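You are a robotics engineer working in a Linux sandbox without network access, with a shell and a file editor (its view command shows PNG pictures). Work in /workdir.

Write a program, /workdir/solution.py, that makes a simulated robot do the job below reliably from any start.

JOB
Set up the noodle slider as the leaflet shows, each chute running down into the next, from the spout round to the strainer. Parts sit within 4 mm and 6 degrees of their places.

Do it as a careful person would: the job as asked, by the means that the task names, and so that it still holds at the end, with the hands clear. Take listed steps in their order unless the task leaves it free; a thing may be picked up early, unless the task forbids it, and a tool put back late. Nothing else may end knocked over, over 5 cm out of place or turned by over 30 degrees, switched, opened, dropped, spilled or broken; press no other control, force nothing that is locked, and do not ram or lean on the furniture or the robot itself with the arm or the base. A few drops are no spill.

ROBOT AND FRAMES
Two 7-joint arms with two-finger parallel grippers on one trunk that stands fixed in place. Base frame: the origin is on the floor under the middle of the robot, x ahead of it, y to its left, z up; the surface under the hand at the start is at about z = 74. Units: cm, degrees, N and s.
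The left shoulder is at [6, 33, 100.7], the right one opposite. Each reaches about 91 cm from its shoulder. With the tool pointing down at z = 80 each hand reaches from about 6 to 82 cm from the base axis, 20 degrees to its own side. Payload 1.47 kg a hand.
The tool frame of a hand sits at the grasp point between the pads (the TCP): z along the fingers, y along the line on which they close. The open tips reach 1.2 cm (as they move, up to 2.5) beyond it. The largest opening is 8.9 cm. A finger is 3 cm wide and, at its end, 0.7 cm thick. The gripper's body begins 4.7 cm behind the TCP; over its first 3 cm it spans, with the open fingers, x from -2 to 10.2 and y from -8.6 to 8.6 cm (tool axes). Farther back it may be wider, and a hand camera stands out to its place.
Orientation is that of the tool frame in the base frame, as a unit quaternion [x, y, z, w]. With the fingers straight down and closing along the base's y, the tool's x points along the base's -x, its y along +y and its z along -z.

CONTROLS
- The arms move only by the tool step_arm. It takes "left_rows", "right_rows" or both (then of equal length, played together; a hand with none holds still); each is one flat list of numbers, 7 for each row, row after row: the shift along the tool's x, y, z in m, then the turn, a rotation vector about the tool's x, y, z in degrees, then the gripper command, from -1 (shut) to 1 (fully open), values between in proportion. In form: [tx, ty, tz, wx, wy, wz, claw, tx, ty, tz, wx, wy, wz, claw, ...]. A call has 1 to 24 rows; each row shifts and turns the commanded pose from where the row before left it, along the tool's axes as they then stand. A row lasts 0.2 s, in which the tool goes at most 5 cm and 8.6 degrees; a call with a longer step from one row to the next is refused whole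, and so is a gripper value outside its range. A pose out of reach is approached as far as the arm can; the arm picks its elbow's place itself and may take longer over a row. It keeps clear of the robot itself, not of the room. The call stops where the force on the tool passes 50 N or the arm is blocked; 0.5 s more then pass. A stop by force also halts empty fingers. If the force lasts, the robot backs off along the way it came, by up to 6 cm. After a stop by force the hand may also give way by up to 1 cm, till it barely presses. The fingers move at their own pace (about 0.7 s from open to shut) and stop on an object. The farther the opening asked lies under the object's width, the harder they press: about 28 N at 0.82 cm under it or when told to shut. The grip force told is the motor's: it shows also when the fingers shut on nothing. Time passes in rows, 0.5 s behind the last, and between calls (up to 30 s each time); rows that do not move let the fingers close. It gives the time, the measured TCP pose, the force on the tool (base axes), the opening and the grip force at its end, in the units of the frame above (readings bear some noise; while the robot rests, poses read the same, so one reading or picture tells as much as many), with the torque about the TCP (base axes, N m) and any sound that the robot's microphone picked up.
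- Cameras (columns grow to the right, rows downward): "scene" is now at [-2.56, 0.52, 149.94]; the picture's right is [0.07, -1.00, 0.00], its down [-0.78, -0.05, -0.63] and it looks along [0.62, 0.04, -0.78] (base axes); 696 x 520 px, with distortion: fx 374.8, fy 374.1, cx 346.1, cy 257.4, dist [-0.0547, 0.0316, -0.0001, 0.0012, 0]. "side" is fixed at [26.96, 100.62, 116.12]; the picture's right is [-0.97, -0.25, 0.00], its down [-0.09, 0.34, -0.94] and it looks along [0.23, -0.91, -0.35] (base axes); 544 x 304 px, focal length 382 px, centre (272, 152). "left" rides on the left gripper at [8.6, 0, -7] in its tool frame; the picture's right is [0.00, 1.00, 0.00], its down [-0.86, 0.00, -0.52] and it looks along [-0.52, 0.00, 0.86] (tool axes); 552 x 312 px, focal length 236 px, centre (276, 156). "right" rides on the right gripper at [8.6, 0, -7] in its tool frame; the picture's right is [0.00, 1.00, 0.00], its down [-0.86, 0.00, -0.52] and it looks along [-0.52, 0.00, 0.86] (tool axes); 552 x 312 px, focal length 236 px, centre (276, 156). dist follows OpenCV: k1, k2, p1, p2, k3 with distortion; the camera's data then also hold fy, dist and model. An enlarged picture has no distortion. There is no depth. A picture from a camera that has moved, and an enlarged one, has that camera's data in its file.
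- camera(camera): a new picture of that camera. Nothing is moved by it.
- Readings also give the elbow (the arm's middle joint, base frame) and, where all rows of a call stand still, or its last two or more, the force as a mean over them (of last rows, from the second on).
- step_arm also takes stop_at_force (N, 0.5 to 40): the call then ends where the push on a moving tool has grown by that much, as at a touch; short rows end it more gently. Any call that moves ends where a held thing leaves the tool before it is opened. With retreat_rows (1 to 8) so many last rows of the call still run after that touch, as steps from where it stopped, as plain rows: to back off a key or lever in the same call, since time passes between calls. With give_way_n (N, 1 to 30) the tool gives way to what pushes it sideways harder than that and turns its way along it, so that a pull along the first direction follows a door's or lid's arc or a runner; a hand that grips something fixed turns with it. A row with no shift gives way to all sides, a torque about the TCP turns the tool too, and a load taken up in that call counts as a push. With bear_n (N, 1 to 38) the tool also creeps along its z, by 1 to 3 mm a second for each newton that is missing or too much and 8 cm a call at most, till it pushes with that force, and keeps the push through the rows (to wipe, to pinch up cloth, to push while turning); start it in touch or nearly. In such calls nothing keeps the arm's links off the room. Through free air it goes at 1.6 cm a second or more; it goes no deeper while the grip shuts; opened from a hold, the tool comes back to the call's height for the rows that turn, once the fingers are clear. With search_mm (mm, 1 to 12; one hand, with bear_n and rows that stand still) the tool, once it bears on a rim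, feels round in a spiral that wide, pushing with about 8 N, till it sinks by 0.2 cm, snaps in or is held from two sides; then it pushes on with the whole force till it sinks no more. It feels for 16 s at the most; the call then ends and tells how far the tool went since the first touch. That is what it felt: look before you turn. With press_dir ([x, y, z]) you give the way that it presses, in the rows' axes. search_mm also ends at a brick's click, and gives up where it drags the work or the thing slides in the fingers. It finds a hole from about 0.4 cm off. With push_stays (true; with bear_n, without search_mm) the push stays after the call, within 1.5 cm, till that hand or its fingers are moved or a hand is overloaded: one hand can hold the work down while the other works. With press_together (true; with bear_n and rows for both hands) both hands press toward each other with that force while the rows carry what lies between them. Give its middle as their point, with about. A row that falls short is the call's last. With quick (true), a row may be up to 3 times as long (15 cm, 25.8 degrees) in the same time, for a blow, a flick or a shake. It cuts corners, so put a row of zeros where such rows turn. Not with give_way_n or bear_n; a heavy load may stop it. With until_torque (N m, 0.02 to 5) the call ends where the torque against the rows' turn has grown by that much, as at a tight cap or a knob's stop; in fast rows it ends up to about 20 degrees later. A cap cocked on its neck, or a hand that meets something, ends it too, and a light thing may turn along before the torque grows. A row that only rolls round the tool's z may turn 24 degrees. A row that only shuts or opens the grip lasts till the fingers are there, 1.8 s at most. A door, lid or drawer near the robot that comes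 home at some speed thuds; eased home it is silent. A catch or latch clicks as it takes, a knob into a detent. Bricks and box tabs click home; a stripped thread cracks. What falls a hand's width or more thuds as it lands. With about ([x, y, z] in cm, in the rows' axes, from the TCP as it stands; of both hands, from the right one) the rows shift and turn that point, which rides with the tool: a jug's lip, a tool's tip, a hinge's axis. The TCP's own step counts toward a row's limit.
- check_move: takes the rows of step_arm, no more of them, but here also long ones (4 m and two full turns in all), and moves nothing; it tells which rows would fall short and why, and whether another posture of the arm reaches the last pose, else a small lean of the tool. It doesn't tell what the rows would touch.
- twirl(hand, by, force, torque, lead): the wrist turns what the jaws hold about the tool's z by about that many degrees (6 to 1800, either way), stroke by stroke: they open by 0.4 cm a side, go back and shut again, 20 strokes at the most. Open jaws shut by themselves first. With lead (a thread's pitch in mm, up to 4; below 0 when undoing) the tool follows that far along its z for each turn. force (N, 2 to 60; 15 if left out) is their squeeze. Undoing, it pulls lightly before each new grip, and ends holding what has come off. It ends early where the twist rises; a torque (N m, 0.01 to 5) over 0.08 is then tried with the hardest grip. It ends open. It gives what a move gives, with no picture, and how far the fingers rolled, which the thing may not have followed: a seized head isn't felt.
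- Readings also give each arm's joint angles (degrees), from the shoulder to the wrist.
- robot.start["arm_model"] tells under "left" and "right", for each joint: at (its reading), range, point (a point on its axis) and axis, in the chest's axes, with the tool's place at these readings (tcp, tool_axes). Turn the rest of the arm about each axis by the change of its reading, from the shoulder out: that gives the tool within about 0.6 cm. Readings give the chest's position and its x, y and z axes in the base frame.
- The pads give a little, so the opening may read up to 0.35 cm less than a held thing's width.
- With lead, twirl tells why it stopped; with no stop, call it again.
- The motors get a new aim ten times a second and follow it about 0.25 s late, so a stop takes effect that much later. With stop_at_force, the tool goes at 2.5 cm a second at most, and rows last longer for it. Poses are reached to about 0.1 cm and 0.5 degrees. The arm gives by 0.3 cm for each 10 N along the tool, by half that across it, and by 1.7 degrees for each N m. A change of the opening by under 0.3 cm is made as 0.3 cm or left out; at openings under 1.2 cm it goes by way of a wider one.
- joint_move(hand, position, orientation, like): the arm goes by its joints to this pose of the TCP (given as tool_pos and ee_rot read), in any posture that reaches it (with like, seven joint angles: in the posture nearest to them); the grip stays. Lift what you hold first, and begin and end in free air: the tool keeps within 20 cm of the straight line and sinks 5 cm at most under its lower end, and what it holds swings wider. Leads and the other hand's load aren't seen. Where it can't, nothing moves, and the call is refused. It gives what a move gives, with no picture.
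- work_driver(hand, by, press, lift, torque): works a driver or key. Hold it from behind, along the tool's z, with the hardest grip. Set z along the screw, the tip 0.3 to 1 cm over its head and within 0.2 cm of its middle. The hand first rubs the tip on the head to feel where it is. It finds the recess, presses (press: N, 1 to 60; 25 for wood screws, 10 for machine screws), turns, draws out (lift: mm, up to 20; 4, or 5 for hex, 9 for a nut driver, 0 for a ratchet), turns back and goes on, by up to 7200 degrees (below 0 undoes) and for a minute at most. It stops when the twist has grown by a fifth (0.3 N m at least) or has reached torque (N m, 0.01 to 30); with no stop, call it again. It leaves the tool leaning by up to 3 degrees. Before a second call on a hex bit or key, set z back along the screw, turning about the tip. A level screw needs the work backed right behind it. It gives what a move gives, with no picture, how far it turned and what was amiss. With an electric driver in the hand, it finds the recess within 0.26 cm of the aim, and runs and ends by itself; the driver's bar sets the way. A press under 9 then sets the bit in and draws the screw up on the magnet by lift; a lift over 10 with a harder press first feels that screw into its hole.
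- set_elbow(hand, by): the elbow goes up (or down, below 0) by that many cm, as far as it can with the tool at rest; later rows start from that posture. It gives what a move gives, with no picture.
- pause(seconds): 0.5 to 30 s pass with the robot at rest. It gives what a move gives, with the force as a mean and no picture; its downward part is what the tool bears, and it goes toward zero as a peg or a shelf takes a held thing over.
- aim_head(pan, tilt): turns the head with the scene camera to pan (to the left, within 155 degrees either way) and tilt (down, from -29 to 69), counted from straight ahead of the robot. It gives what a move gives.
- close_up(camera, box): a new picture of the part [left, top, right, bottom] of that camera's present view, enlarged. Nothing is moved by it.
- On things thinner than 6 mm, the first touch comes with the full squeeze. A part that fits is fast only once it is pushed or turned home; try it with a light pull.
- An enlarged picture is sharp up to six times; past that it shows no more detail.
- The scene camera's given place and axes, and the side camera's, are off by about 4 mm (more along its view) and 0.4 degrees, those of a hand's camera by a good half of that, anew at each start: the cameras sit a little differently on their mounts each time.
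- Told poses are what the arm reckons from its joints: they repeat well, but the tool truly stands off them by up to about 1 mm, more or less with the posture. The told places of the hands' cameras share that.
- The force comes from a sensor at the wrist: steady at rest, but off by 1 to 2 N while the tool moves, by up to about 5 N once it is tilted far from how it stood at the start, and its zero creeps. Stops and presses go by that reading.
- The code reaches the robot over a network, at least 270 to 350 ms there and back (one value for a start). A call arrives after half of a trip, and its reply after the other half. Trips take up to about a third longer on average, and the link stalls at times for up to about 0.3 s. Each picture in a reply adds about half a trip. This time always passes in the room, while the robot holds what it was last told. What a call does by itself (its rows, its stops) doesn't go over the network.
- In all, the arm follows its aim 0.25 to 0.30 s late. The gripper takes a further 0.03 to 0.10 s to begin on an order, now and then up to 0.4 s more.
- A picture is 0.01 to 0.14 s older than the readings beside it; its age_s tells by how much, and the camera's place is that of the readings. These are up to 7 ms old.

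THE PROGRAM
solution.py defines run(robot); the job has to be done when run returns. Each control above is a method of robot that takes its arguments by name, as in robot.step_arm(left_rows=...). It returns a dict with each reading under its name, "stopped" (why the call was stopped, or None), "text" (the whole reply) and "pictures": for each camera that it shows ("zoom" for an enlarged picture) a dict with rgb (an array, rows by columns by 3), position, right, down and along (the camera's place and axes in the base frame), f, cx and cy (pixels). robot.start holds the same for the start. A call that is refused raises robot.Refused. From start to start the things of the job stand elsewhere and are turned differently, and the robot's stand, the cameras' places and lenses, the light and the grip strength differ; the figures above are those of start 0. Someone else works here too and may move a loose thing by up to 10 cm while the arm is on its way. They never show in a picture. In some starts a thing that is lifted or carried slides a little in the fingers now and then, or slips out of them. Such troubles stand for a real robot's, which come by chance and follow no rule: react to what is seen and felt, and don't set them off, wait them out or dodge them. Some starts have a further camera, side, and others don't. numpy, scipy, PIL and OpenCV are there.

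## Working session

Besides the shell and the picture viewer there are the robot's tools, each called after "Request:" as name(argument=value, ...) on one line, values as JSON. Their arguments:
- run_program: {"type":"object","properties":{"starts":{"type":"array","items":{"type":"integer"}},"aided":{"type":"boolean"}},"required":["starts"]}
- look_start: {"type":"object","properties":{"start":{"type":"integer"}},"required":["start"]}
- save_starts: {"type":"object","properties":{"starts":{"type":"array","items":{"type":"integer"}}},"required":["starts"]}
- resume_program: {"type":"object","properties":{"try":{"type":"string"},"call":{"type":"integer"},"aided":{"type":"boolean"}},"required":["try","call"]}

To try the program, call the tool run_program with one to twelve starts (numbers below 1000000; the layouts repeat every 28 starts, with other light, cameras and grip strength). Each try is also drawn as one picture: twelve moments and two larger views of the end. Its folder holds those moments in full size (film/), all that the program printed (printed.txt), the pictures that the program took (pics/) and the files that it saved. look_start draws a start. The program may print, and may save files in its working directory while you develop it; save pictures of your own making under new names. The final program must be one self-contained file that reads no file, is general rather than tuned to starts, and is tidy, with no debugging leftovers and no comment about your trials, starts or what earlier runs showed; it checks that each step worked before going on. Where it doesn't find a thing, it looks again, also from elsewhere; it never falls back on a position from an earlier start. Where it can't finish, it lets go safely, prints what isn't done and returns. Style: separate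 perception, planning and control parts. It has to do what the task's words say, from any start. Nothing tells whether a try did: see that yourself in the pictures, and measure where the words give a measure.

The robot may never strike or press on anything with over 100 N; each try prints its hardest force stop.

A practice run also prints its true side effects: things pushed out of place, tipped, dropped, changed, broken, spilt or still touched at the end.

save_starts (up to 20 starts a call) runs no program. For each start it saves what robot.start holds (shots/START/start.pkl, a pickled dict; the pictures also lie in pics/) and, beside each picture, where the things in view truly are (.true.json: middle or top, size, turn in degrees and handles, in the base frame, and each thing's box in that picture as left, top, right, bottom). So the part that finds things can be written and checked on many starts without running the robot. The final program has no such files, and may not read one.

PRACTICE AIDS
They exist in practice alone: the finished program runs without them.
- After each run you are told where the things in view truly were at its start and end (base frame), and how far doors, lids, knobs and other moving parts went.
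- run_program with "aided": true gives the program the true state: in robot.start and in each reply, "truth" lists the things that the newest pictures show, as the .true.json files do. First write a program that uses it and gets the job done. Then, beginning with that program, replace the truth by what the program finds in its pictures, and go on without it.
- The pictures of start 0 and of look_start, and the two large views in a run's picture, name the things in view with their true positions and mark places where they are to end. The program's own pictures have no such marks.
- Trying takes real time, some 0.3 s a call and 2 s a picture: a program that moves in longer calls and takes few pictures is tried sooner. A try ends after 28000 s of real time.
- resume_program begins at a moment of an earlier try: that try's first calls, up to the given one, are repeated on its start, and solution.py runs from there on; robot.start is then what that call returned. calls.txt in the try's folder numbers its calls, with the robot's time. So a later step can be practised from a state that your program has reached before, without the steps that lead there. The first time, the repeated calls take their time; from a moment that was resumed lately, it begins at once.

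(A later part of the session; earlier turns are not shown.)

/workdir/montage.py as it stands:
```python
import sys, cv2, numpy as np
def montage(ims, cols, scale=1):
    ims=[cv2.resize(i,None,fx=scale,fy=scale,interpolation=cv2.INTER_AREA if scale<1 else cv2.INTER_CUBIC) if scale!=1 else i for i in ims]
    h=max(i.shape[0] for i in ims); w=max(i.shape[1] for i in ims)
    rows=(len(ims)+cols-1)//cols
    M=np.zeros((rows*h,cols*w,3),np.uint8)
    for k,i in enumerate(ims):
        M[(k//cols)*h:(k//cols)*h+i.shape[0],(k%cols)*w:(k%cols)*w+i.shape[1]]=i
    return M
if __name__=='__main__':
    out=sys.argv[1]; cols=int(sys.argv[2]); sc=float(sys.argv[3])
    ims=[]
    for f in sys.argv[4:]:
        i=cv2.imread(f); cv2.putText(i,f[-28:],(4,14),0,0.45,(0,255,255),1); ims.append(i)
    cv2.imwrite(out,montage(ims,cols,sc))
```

View /workdir/tmp/m1.png

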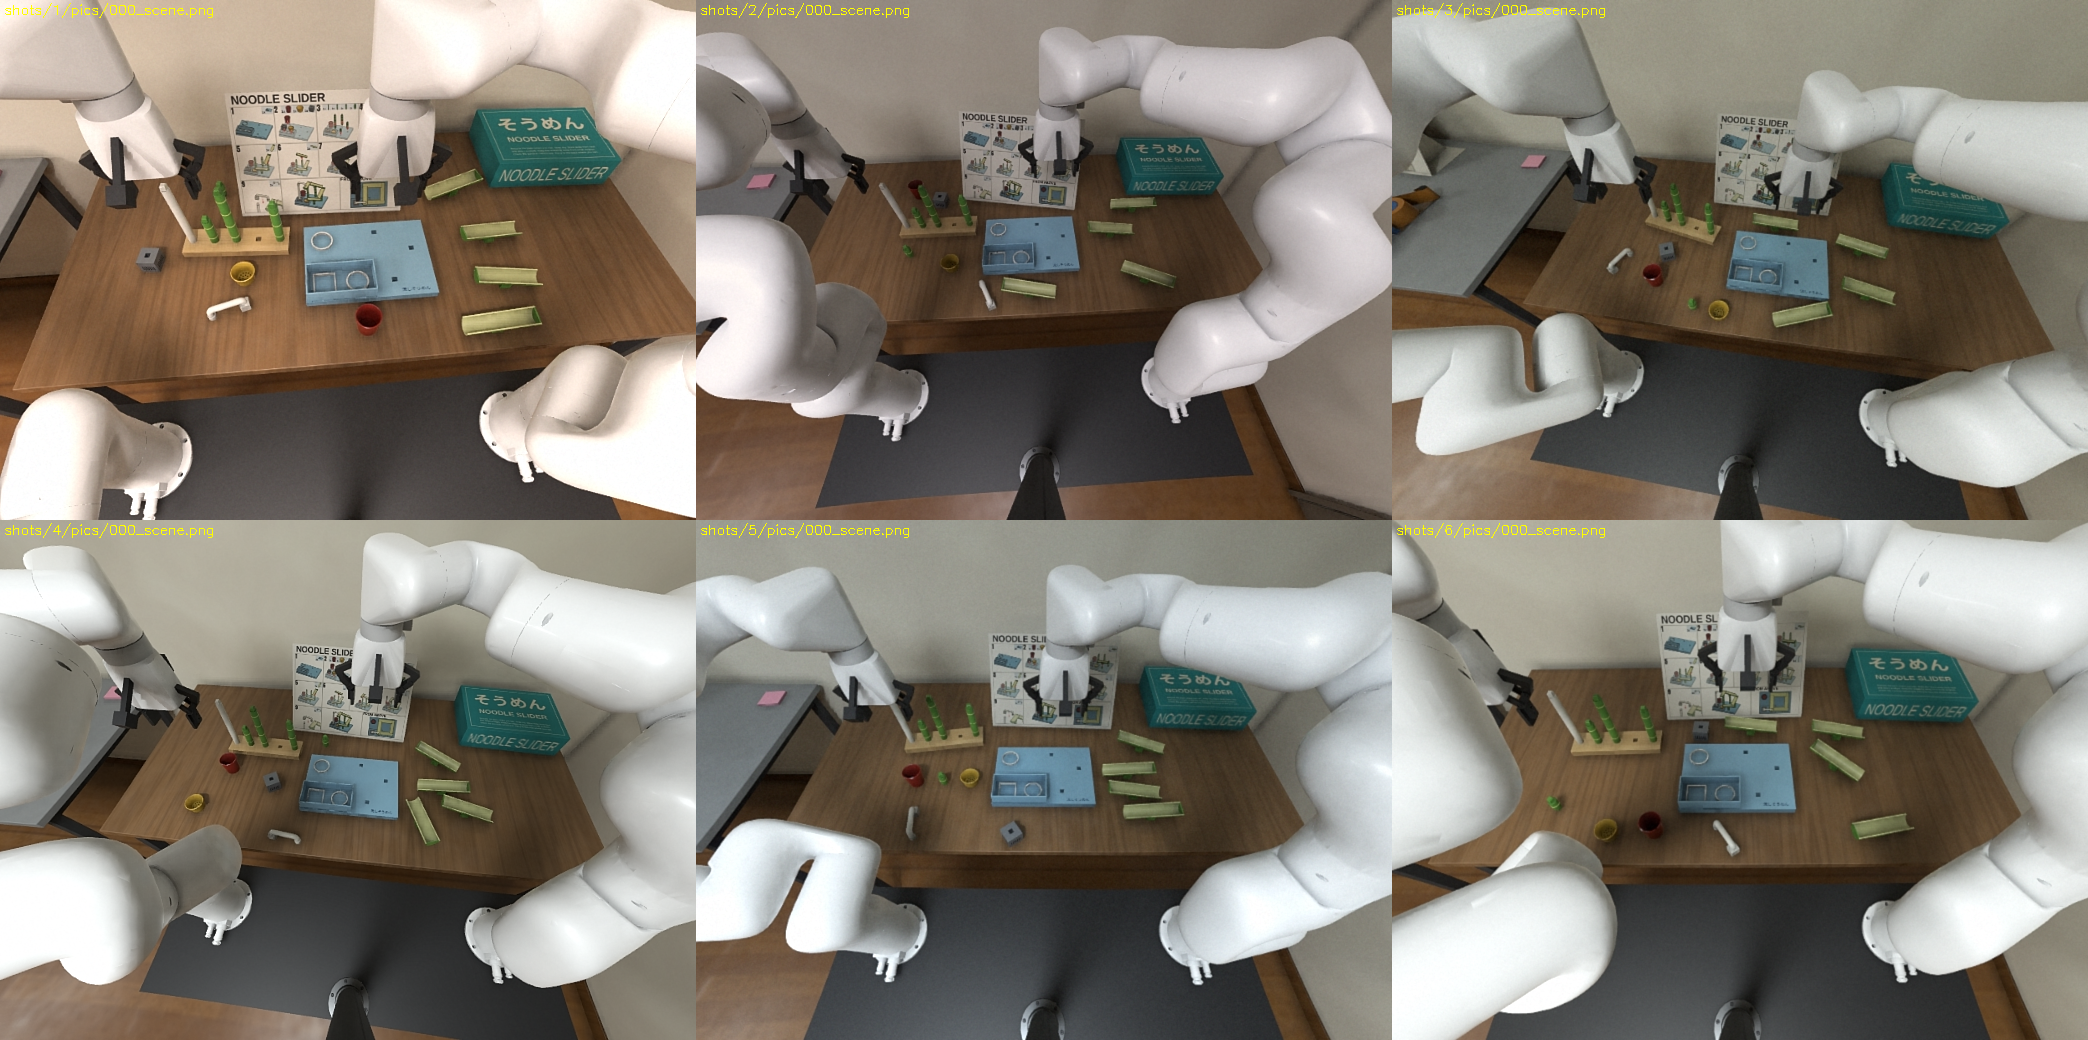

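```bash
cd /workdir; cat > lib0.py <<'EOF'
import numpy as np, cv2, pickle
from scipy.spatial.transform import Rotation as Rot, Slerp

def pose(r,h):
    return np.array(r[h+'_tool_pos'],float), Rot.from_quat(r[h+'_ee_rot']).as_matrix()
def down(yaw=0):
    return Rot.from_euler('z',yaw,degrees=True).as_matrix()@np.diag([-1.,1,-1])
def rows_to(p0,R0,p1,R1,g,step=4.5,ang=8):
    rv=Rot.from_matrix(R0.T@R1).as_rotvec()
    n=max(1,int(np.ceil(max(np.linalg.norm(p1-p0)/step,np.degrees(np.linalg.norm(rv))/ang))))
    out=[];R=R0
    for i in range(n):
        out.append([*(R.T@(p1-p0)/n/100),*np.degrees(rv/n),g]); R=R@Rot.from_rotvec(rv/n).as_matrix()
    return out
class B:
    def __init__(s,robot): s.robot=robot; s.r=robot.start; s.n=0
    def go(s,h,p,R,g=1,**kw):
        rows=rows_to(*pose(s.r,h),np.array(p,float),R,g)
        for i in range(0,len(rows),24):
            s.r=s.robot.step_arm(**{h+'_rows':[float(x) for r in rows[i:i+24] for x in r]},**kw)
        print(h,p,s.r[h+'_tool_pos'],s.r['stopped'],list(s.r['pictures']))
        return s.r
    def save(s,name,pic):
        pickle.dump(pic,open(name+'.pkl','wb')); cv2.imwrite(name+'.png',pic['rgb'][:,:,::-1])
def proj(pic,P):
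    d=np.asarray(P,float)-pic['position']
    return np.stack([pic['cx']+pic['f']*(d@pic['right'])/(d@pic['along']),pic['cy']+pic['f']*(d@pic['down'])/(d@pic['along'])],-1)
EOF
cat lib0.py > solution.py; cat >> solution.py <<'EOF'
def run(robot):
    b=B(robot)
    r=b.go('right',[35,-35,105],down())
    print(r['text'])
    r=robot.camera(camera='scene'); print(r['text']); print(r.keys())
    b.save('scene',r['pictures']['scene'])
    r=robot.close_up(camera='scene',box=[310,85,490,225]); print(r['text'])
    b.save('leaf',r['pictures']['zoom']); print({k:v for k,v in r['pictures']['zoom'].items() if k!='rgb'},r['pictures']['zoom']['rgb'].shape)
    R=Rot.from_euler('y',-25,degrees=True).as_matrix()@down()
    b.go('right',[55,-5,105],R)
    r=robot.camera(camera='right'); b.save('leafhand',r['pictures']['right'])
    r=robot.close_up(camera='right',box=[138,78,414,234]); b.save('leafhandz',r['pictures']['zoom']);print({k:v for k,v in r['pictures']['zoom'].items() if k!='rgb'},r['pictures']['zoom']['rgb'].shape)
EOF
```

```text
(no output)
```

Request:
run_program(starts=[0], aided=true)

```text
start 0: the program ran to its end; ended at 7 s after 6 calls; force stops 0; side effects: none; picture: runs/002_start0/film.png
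truly, at the start (base frame, cm): shortest pillar middle [55.2, 44.8, 76.8], turned -165.0 degrees; noodle chute middle [34.5, -12.0, 76.4], turned 83.0 degrees; short pillar middle [64.3, 37.5, 79.7], turned -98.0 degrees; noodle chute middle [40.3, -30.0, 76.4], turned -123.0 degrees; tall pillar middle [62.2, 21.5, 82.0], turned -98.0 degrees; noodle chute middle [52.7, -25.5, 76.4], turned 93.0 degrees; tallest pillar middle [63.6, 32.2, 84.2], turned -98.0 degrees; noodle chute middle [68.7, -17.2, 76.4], turned -95.0 degrees; water pump middle [41.1, 25.1, 76.0], turned -110.0 degrees; noodle strainer middle [52.9, 52.9, 75.6], turned -105.0 degrees; dipping cup middle [52.3, 25.0, 76.8], turned 96.0 degrees; riser pipe middle [65.0, 42.9, 85.0], turned -98.0 degrees; water spout middle [36.3, 35.9, 76.1], turned -113.0 degrees; slider base middle [50.3, 0.0, 76.6], turned -90.0 degrees; pillar holder middle [63.6, 32.2, 75.0], turned -98.0 degrees
truly, at the end (base frame, cm): shortest pillar middle [55.2, 44.8, 76.8], turned -165.0 degrees; noodle chute middle [34.5, -12.0, 76.4], turned 83.0 degrees; short pillar middle [64.3, 37.5, 79.7], turned -98.0 degrees; noodle chute middle [40.3, -30.0, 76.4], turned -123.0 degrees; tall pillar middle [62.2, 21.5, 82.0], turned -98.0 degrees; noodle chute middle [52.7, -25.5, 76.4], turned 93.0 degrees; tallest pillar middle [63.6, 32.2, 84.2], turned -98.0 degrees; noodle chute middle [68.7, -17.2, 76.4], turned -95.0 degrees; water pump middle [41.1, 25.1, 76.0], turned -110.0 degrees; noodle strainer middle [52.9, 52.9, 75.6], turned -105.0 degrees; dipping cup middle [52.3, 25.0, 76.8], turned 96.0 degrees; riser pipe middle [65.0, 42.9, 85.0], turned -98.0 degrees; water spout middle [36.3, 35.9, 76.1], turned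 -113.0 degrees; slider base middle [50.3, 0.0, 76.6], turned -90.0 degrees; slider leaflet middle [84.7, -6.5, 87.3], turned -95.0 degrees; pillar holder middle [63.6, 32.2, 75.0], turned -98.0 degrees
right [35, -35, 105] [35.06, -34.86, 105.02] None []
clock: 3.1
left_tool_pos: [40.05, 40.41, 104.99]
left_ee_rot: [0.0, 1.0, 0.0, 0.0]
left_contact_force: [-0.1, 0.0, 0.1]
left_moment: [-0.01, -0.01, 0.01]
left_grip_width: 8.88
left_grasp_force: 0.1
left_joint angles: [-40.6, -28.0, 22.5, 127.6, 10.5, 78.8, 157.4]
left_elbow: [0.12, 25.29, 128.8]
right_tool_pos: [35.06, -34.86, 105.02]
right_ee_rot: [-0.001, 1.0, 0.0, 0.0]
right_contact_force: [-0.1, 0.2, 0.1]
right_moment: [-0.04, -0.01, 0.0]
right_grip_width: 8.88
right_grasp_force: 0.1
right_joint angles: [57.6, -53.8, -38.6, 133.5, -30.3, 92.8, -149.3]
right_elbow: [-2.61, -52.7, 121.31]
right joints allow a turn about the tool's z of: [360.0, -80.0]
chest position: [-0.01, -0.01, 100.72]
chest axes: [[1.0, 0.0, 0.0], [0.0, 1.0, 0.0], [0.0, 0.0, 1.0]]
head pan, tilt: [3.9, 51.3]
taken
dict_keys(['stopped', 'text', 'taken', 'truth', 'pictures'])
3.62 times; it has an f, cx and cy of its own
{'position': array([ -2.56,   0.52, 149.94]), 'right': array([ 0.0677, -0.9977,  0.    ]), 'down': array([-0.7785, -0.0528, -0.6255]), 'along': array([ 0.624 ,  0.0424, -0.7802]), 'f': 1357.4, 'cx': 150.0, 'cy': 634.8, 'age_s': 0.041} (517, 696, 3)
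right [55, -5, 105] [55.07, -5.07, 105.0] None []
{'position': array([ 44.2 ,  -5.16, 107.81]), 'right': array([-1.6e-03,  1.0e+00,  2.0e-04]), 'down': array([5.596e-01, 8.000e-04, 8.288e-01]), 'along': array([ 0.8288,  0.0014, -0.5596]), 'f': 472.4, 'cx': 276.0, 'cy': 156.0, 'age_s': 0.017} (312, 552, 3)
```

```bash
cd /workdir; ls -R runs/002_start0 | head -50; cat runs/002_start0/calls.txt; python3 montage.py tmp/m1.png 1 2 runs/002_start0/leaf.png
```

```text
runs/002_start0:
calls.txt
film
film.png
leaf.pkl
leaf.png
leafhand.pkl
leafhand.png
leafhandz.pkl
leafhandz.png
pics
printed.txt
scene.pkl
scene.png
solution.py

runs/002_start0/film:
00_0s.png
01_0s.png
02_0s.png
03_3s.png
04_3s.png
05_3s.png
06_3s.png
07_3s.png
08_3s.png
09_7s.png
10_7s.png
11_7s.png

runs/002_start0/pics:
000_left.json
000_left.png
000_right.json
000_right.png
000_scene.json
000_scene.png
000_side.json
000_side.png
002_scene.json
002_scene.png
003_zoom.json
003_zoom.png
005_right.json
005_right.png
006_zoom.json
006_zoom.png
1 3.1 s step_arm
2 3.4 s camera
3 3.9 s close_up
4 6.5 s step_arm
5 6.8 s camera
6 7.2 s close_up
```

View /workdir/runs/002_start0/film.png

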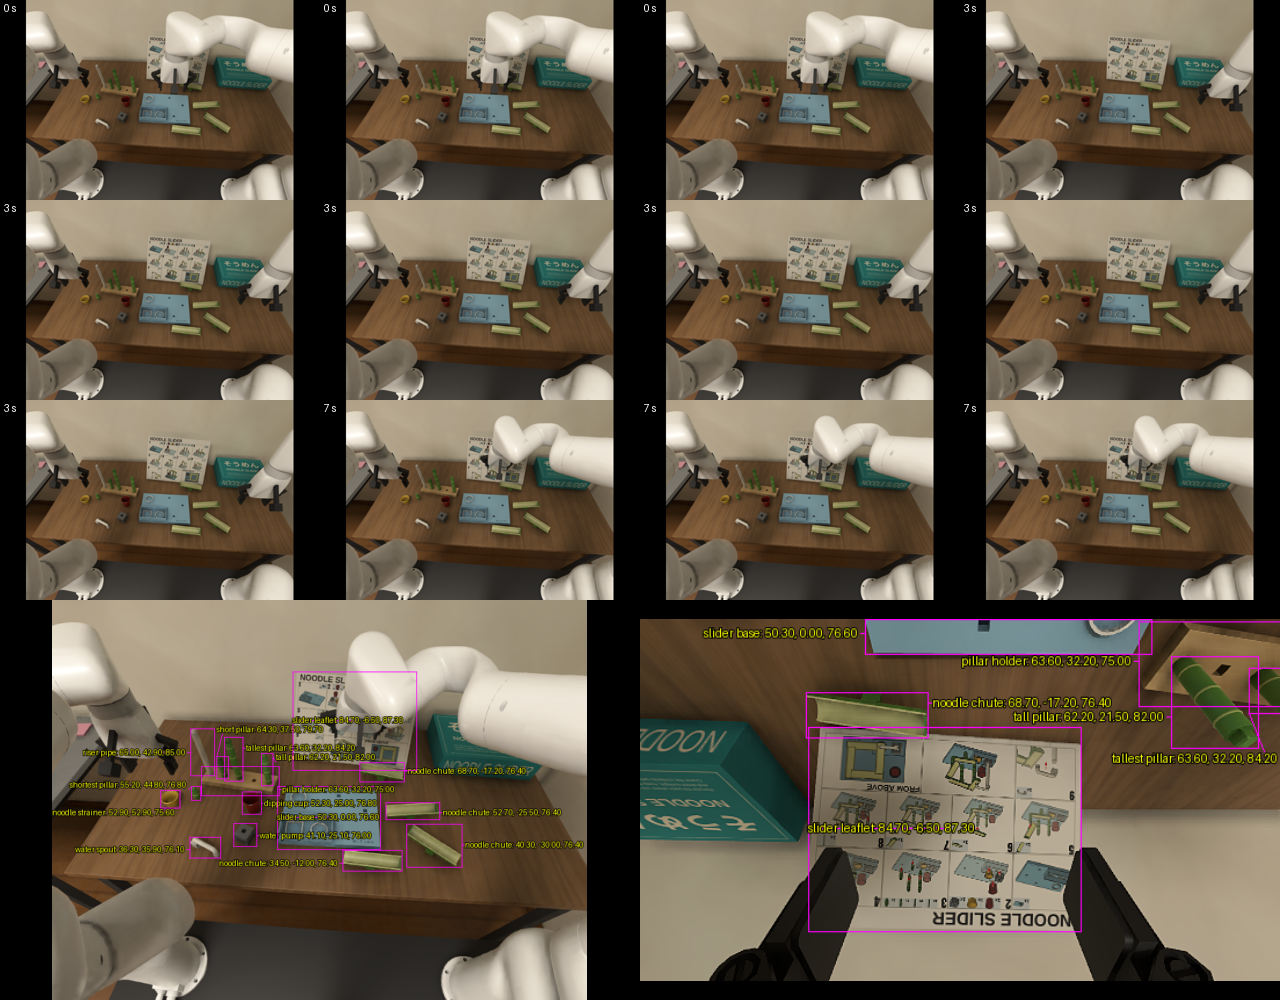

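View /workdir/tmp/m1.png

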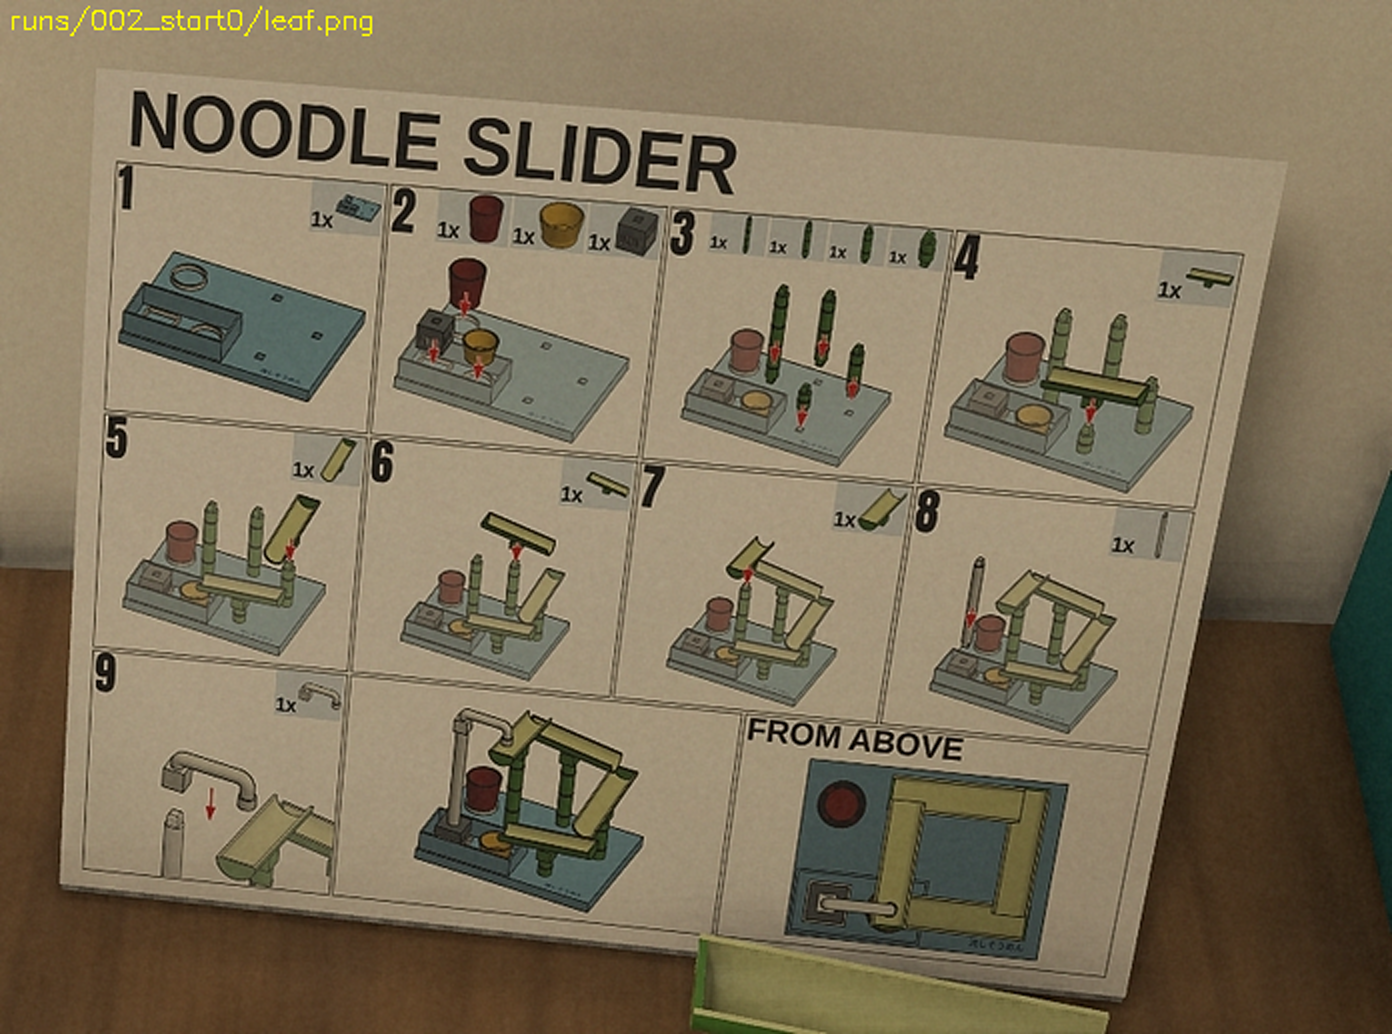

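```bash
cd /workdir; cat >> lib0.py <<'EOF'
CAMP=np.array([8.6,0,-7]); CAMA=np.array([-0.5174,0,0.8557])
def look_pose(target,dist,yaw,pitch):
    """tool pose whose camera looks at target; pitch = camera angle from straight down (towards yaw direction)"""
    R=Rot.from_euler('z',yaw,degrees=True).as_matrix()@Rot.from_euler('y',-(pitch-31.16),degrees=True).as_matrix()@down()
    cam=np.asarray(target,float)-dist*(R@CAMA)
    return cam-R@CAMP,R
def zoom_at(b,cam,P,size,name,pic=None):
    if pic is None: pic=b.robot.camera(camera=cam)['pictures'][cam]
    u=proj(pic,P); d=(np.asarray(P)-pic['position'])@pic['along']; h=size/2*pic['f']/d
    H,W=pic['rgb'].shape[:2]; w=h*W/H
    box=[max(0,u[0]-w),max(0,u[1]-h),min(W,u[0]+w),min(H,u[1]+h)]
    z=b.robot.close_up(camera=cam,box=[int(x) for x in box])['pictures']['zoom']; b.save(name,z); return pic
EOF
cat lib0.py > solution.py; cat >> solution.py <<'EOF'
def run(robot):
    b=B(robot)
    r=b.go('right',[35,-35,105],down())
    for i,box in enumerate([[350,168,420,220],[400,168,470,220],[305,160,375,212],[385,105,455,157]]):
        r=robot.close_up(camera='scene',box=box); b.save(f'leaf{i}',r['pictures']['zoom'])
    # chute from above and sides
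    T=[40.3,-30,77]
    b.go('right',*look_pose(T,24,0,0)); zoom_at(b,'right',T,14,'chute_top')
    b.go('right',*look_pose(T,24,-33,60)); zoom_at(b,'right',T,10,'chute_side')
    b.go('right',*look_pose(T,26,0,30));
    b.go('right',*look_pose(T,24,57,60)); zoom_at(b,'right',T,10,'chute_end')
    T=[50.3,0,76]
    b.go('right',*look_pose(T,32,0,0)); p=zoom_at(b,'right',T,24,'base_top')
    zoom_at(b,'right',[44,7,76],12,'base_top1',p);zoom_at(b,'right',[56,7,76],12,'base_top2',p);zoom_at(b,'right',[52,-7,76],18,'base_top3',p)
    b.go('right',*look_pose(T,32,0,45)); p=zoom_at(b,'right',T,20,'base_obl')
    r=b.go('right',[35,-35,105],down())
    T=[36.3,35.9,76]
    b.go('left',*look_pose(T,22,0,0)); p=zoom_at(b,'left',T,9,'spout_top')
    b.go('left',*look_pose(T,22,-23,55)); p=zoom_at(b,'left',T,8,'spout_side')
    zoom_at(b,'left',[41.1,25.1,76],8,'pump_side',p);zoom_at(b,'left',[52.3,25,77],8,'cup_side',p);zoom_at(b,'left',[55.2,44.8,77],8,'p0_side',p)
    zoom_at(b,'left',[64,35,85],24,'holder_side',p)
    T=[41.1,25.1,78]
    b.go('left',*look_pose(T,22,0,0)); p=zoom_at(b,'left',T,8,'pump_top');zoom_at(b,'left',[52.3,25,77],8,'cup_top',p)
    T=[53,49,76]
    b.go('left',*look_pose(T,32,0,0)); p=zoom_at(b,'left',[52.9,52.9,76],8,'str_top');zoom_at(b,'left',[55.2,44.8,79],8,'p0_top',p)
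    zoom_at(b,'left',[65,42.9,95],5,'riser_top',p);zoom_at(b,'left',[63.6,32.2,93],5,'p3_top',p)
EOF
```

```text
(no output)
```

Request:
run_program(starts=[0])

```text
start 0: the program crashed; ended at 44 s after 44 calls; force stops 0; side effects: none; picture: runs/003_start0/film.png
truly, at the start (base frame, cm): shortest pillar middle [55.2, 44.8, 76.8], turned -165.0 degrees; noodle chute middle [34.5, -12.0, 76.4], turned 83.0 degrees; short pillar middle [64.3, 37.5, 79.7], turned -98.0 degrees; noodle chute middle [40.3, -30.0, 76.4], turned -123.0 degrees; tall pillar middle [62.2, 21.5, 82.0], turned -98.0 degrees; noodle chute middle [52.7, -25.5, 76.4], turned 93.0 degrees; tallest pillar middle [63.6, 32.2, 84.2], turned -98.0 degrees; noodle chute middle [68.7, -17.2, 76.4], turned -95.0 degrees; water pump middle [41.1, 25.1, 76.0], turned -110.0 degrees; noodle strainer middle [52.9, 52.9, 75.6], turned -105.0 degrees; dipping cup middle [52.3, 25.0, 76.8], turned 96.0 degrees; riser pipe middle [65.0, 42.9, 85.0], turned -98.0 degrees; water spout middle [36.3, 35.9, 76.1], turned -113.0 degrees; slider base middle [50.3, 0.0, 76.6], turned -90.0 degrees; pillar holder middle [63.6, 32.2, 75.0], turned -98.0 degrees
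truly, at the end (base frame, cm): shortest pillar middle [55.2, 44.8, 76.8], turned -165.0 degrees; noodle chute middle [34.5, -12.0, 76.4], turned 83.0 degrees; short pillar middle [64.3, 37.5, 79.7], turned -98.0 degrees; noodle chute middle [40.3, -30.0, 76.4], turned -123.0 degrees; tall pillar middle [62.2, 21.5, 82.0], turned -98.0 degrees; noodle chute middle [52.7, -25.5, 76.4], turned 93.0 degrees; tallest pillar middle [63.6, 32.2, 84.2], turned -98.0 degrees; noodle chute middle [68.7, -17.2, 76.4], turned -95.0 degrees; water pump middle [41.1, 25.1, 76.0], turned -110.0 degrees; noodle strainer middle [52.9, 52.9, 75.6], turned -105.0 degrees; dipping cup middle [52.3, 25.0, 76.8], turned 96.0 degrees; riser pipe middle [65.0, 42.9, 85.0], turned -98.0 degrees; water spout middle [36.3, 35.9, 76.1], turned -113.0 degrees; pillar holder middle [63.6, 32.2, 75.0], turned -98.0 degrees
right [35, -35, 105] [34.95, -34.93, 104.96] None []
right [ 44.03752428 -30.          90.55912742] [44.08, -29.95, 90.61] None []
right [ 32.01914574 -24.62235036  87.01635468] [32.04, -24.77, 86.95] None []
right [ 35.75728566 -30.          92.34330914] [35.72, -30.03, 92.34] None []
right [ 34.92235036 -38.28085426  87.01635468] [35.28, -35.5, 88.79] None []
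right [54.03762138  0.         97.55882841] [52.58, -2.75, 96.81] None []
right [37.69850366  0.         93.88729119] [37.74, -0.09, 93.85] None []
right [35, -35, 105] [34.82, -35.0, 105.07] None []
left [40.0375     35.9        87.55920217] [40.11, 35.94, 87.47] None []
left [29.55729996 38.76210636 85.69166675] [31.32, 38.27, 86.0] None []
left [44.8375     25.1        89.55920217] [44.75, 25.1, 89.48] None []
left [56.73762138 49.         97.55882841] [56.79, 48.89, 97.6] None []
Traceback (most recent call last):
  File "solution.py", line 65, in run
    zoom_at(b,'left',[65,42.9,95],5,'riser_top',p);zoom_at(b,'left',[63.6,32.2,93],5,'p3_top',p)
    ~~~~~~~^^^^^^^^^^^^^^^^^^^^^^^^^^^^^^^^^^^^^^^
  File "solution.py", line 39, in zoom_at
    z=b.robot.close_up(camera=cam,box=[int(x) for x in box])['pictures']['zoom']; b.save(name,z); return pic
      ~~~~~~~~~~~~~~~~^^^^^^^^^^^^^^^^^^^^^^^^^^^^^^^^^^^^^^
Refused: 326 is not a number from 0 to 312
```

```bash
cd /workdir/runs/003_start0; python3 ../../montage.py ../../tmp/m1.png 2 1 leaf{0,1,2,3}.png; python3 ../../montage.py ../../tmp/m2.png 3 1.15 chute_{top,side,end}.png base_{top,top1,top2,top3,obl}.png spout_top.png;  python3 ../../montage.py ../../tmp/m3.png 3 1.15 spout_side.png pump_side.png cup_side.png p0_side.png holder_side.png pump_top.png cup_top.png str_top.png p0_top.png
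```

```text
(no output)
```

View /workdir/tmp/m1.png

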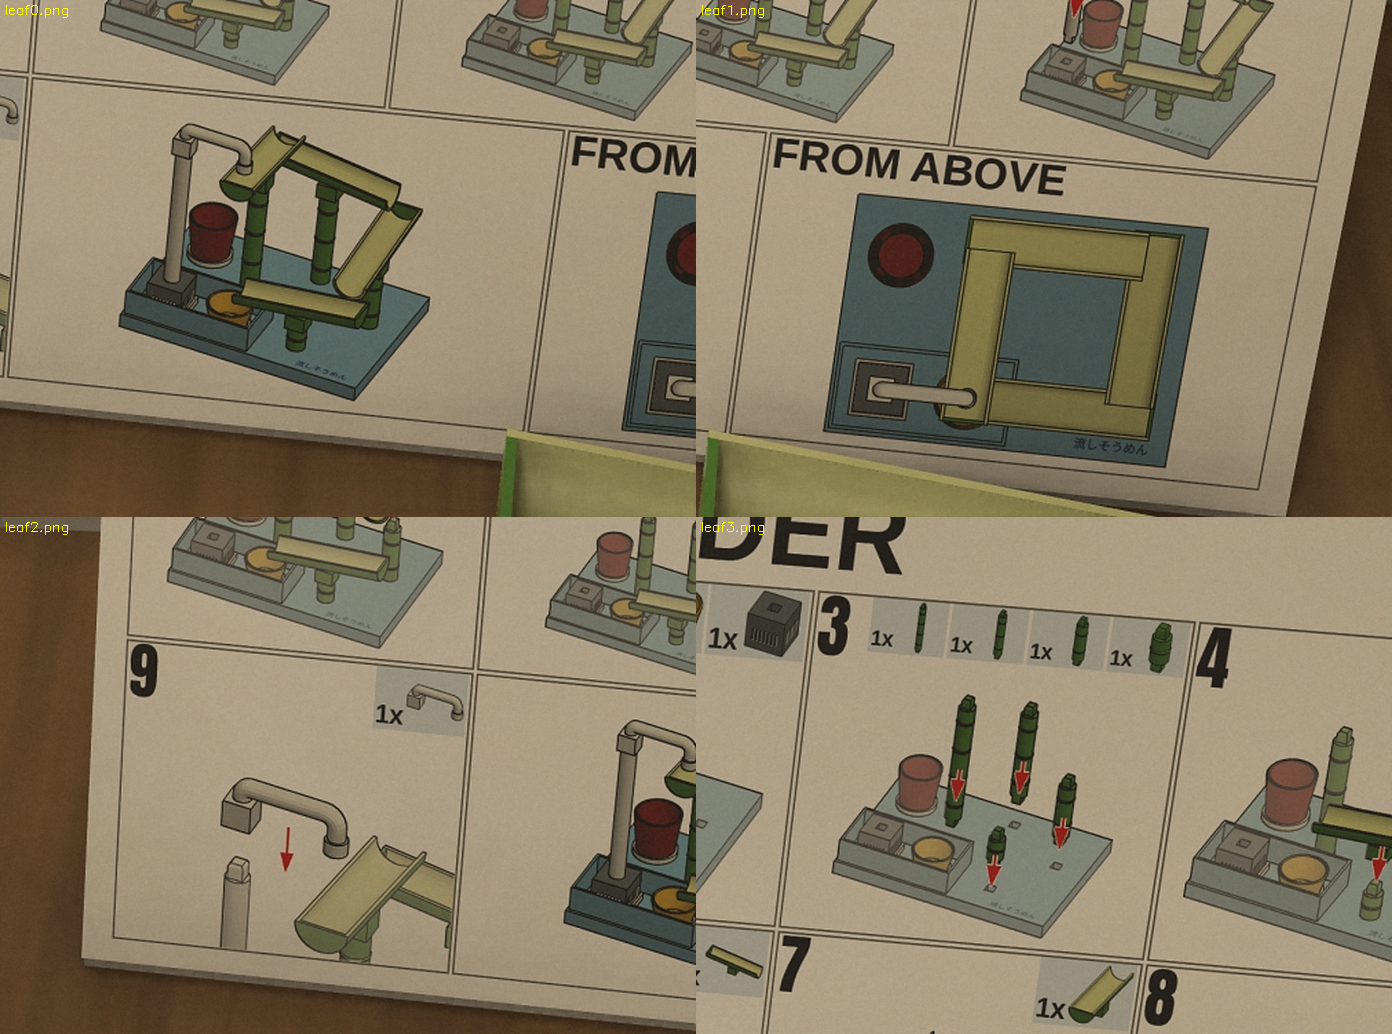

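View /workdir/tmp/m2.png

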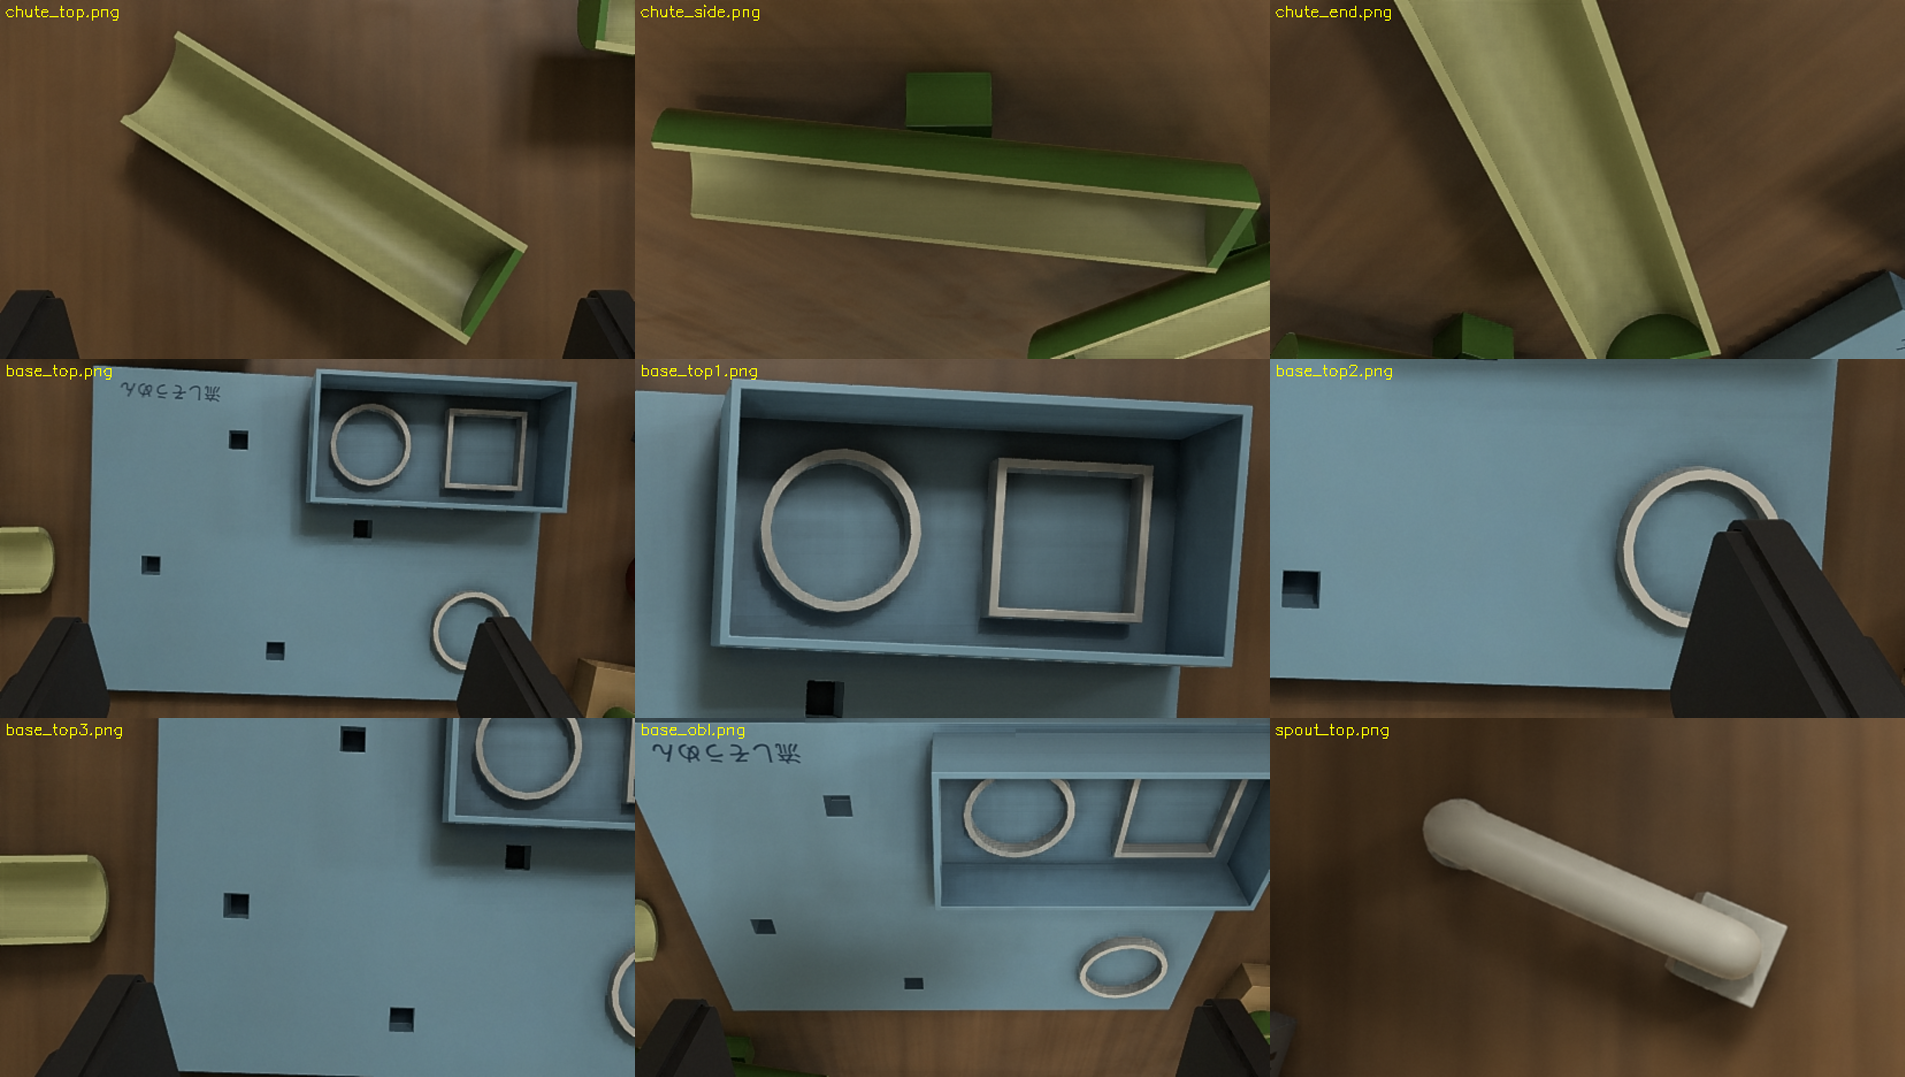

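View /workdir/tmp/m3.png

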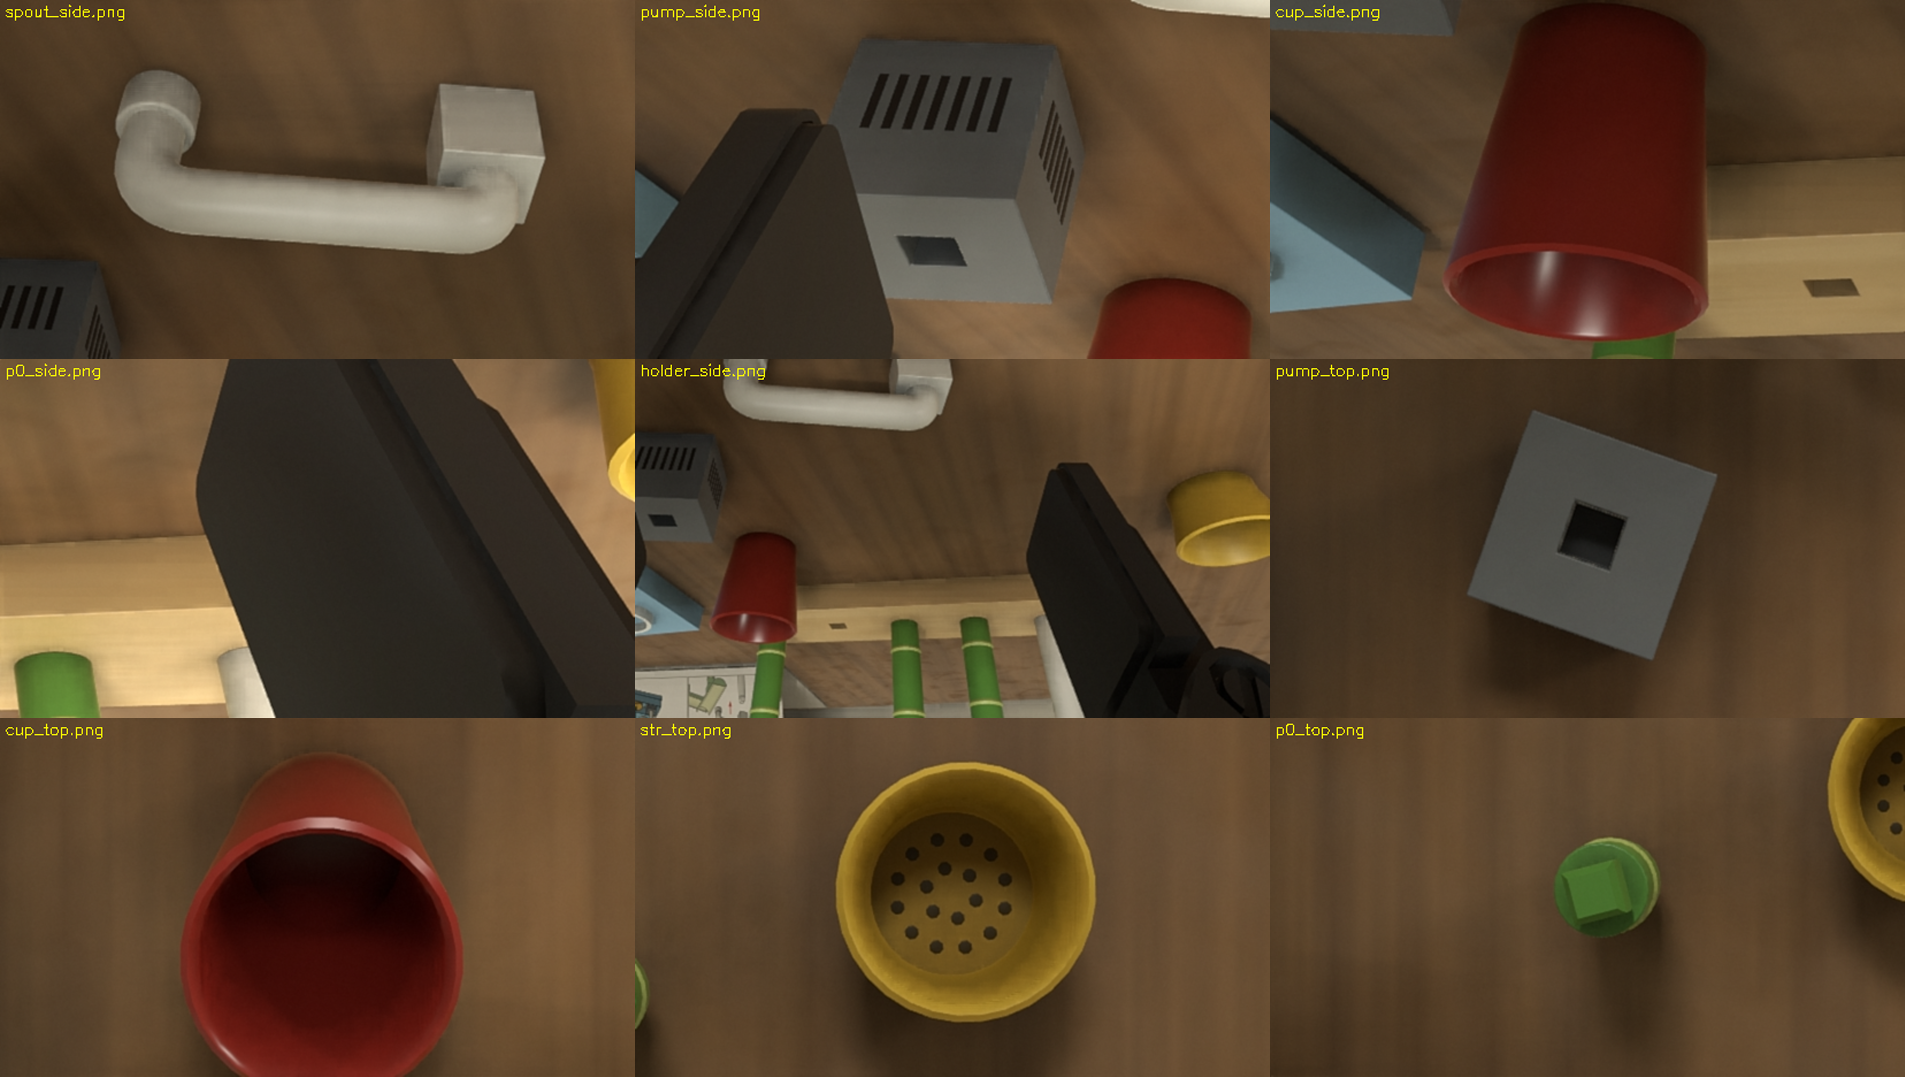

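```bash
cd /workdir; cat > rect.py <<'EOF'
import numpy as np, cv2, pickle
from lib0 import proj
def load(f): return pickle.load(open(f,'rb'))
def rect(pic,o,ex,ey,xr,yr,ppc,grid=1.0):
    o,ex,ey=map(lambda v:np.asarray(v,float),(o,ex,ey))
    xs=np.arange(xr[0],xr[1],1/ppc); ys=np.arange(yr[1],yr[0],-1/ppc)
    P=o+xs[None,:,None]*ex+ys[:,None,None]*ey
    u=(proj(pic,P)-0.5).astype(np.float32)
    im=cv2.remap(np.ascontiguousarray(pic['rgb'][:,:,::-1]),u[...,0],u[...,1],cv2.INTER_CUBIC)
    if grid:
        for x in np.arange(np.ceil(xr[0]/grid)*grid,xr[1],grid):
            c=int(round((x-xr[0])*ppc)); im[::4,min(c,im.shape[1]-1)]=(255,255,255); cv2.putText(im,'%g'%x,(c+2,12),0,0.4,(0,255,255),1)
        for y in np.arange(np.ceil(yr[0]/grid)*grid,yr[1],grid):
            r=int(round((yr[1]-y)*ppc)); im[min(r,im.shape[0]-1),::4]=(255,255,255); cv2.putText(im,'%g'%y,(2,r-2),0,0.4,(0,255,255),1)
    return im
EOF
cat lib0.py > solution.py; cat >> solution.py <<'EOF'
def run(robot):
    b=B(robot)
    rng=np.random.default_rng(0)
    h='right'
    pc,Rc=pose(b.r,h)
    def mv(p,R,extra=0,g=1):
        nonlocal pc,Rc
        rows=rows_to(pc,Rc,np.array(p,float),R,g)+[[0,0,0,0,0,0,g]]*extra
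        b.r=robot.step_arm(right_rows=[float(x) for r in rows for x in r]); pc,Rc=np.array(p,float),R
        rep()
    def rep():
        pm,Rm=pose(b.r,h); print(b.r['clock'],np.round(pm-pc,2),np.round(np.degrees(Rot.from_matrix(Rm@Rc.T).as_rotvec()),2),b.r[h+'_contact_force'],b.r[h+'_grip_width'],b.r['stopped'])
    for k in range(4):
        mv([45+rng.uniform(-10,10),-20+rng.uniform(-15,15),100],down(rng.uniform(-40,40)))
        for j in range(2): b.r=robot.pause(seconds=0.5); rep()
    for k in range(3):
        mv([45+rng.uniform(-10,10),-20+rng.uniform(-15,15),100],down(rng.uniform(-40,40)),2)
        b.r=robot.pause(seconds=0.5); rep()
    print('small')
    for k in range(8):
        mv(pc+[0.03*(1 if k<4 else -1),0,0],Rc)
    print(b.r['text'])
    r=robot.check_move(right_rows=[0.1,0,0,0,0,0,1, 0,0,0,0,0,170,1, -0.9,0,0,0,0,0,1]); print({k:v for k,v in r.items()})
    for g in [0.5,0,-0.5,-0.75,-1,1]:
        mv(pc,Rc,3,g); b.save(f'fing{g}',robot.camera(camera=h)['pictures'][h])
EOF
```

```text
(no output)
```

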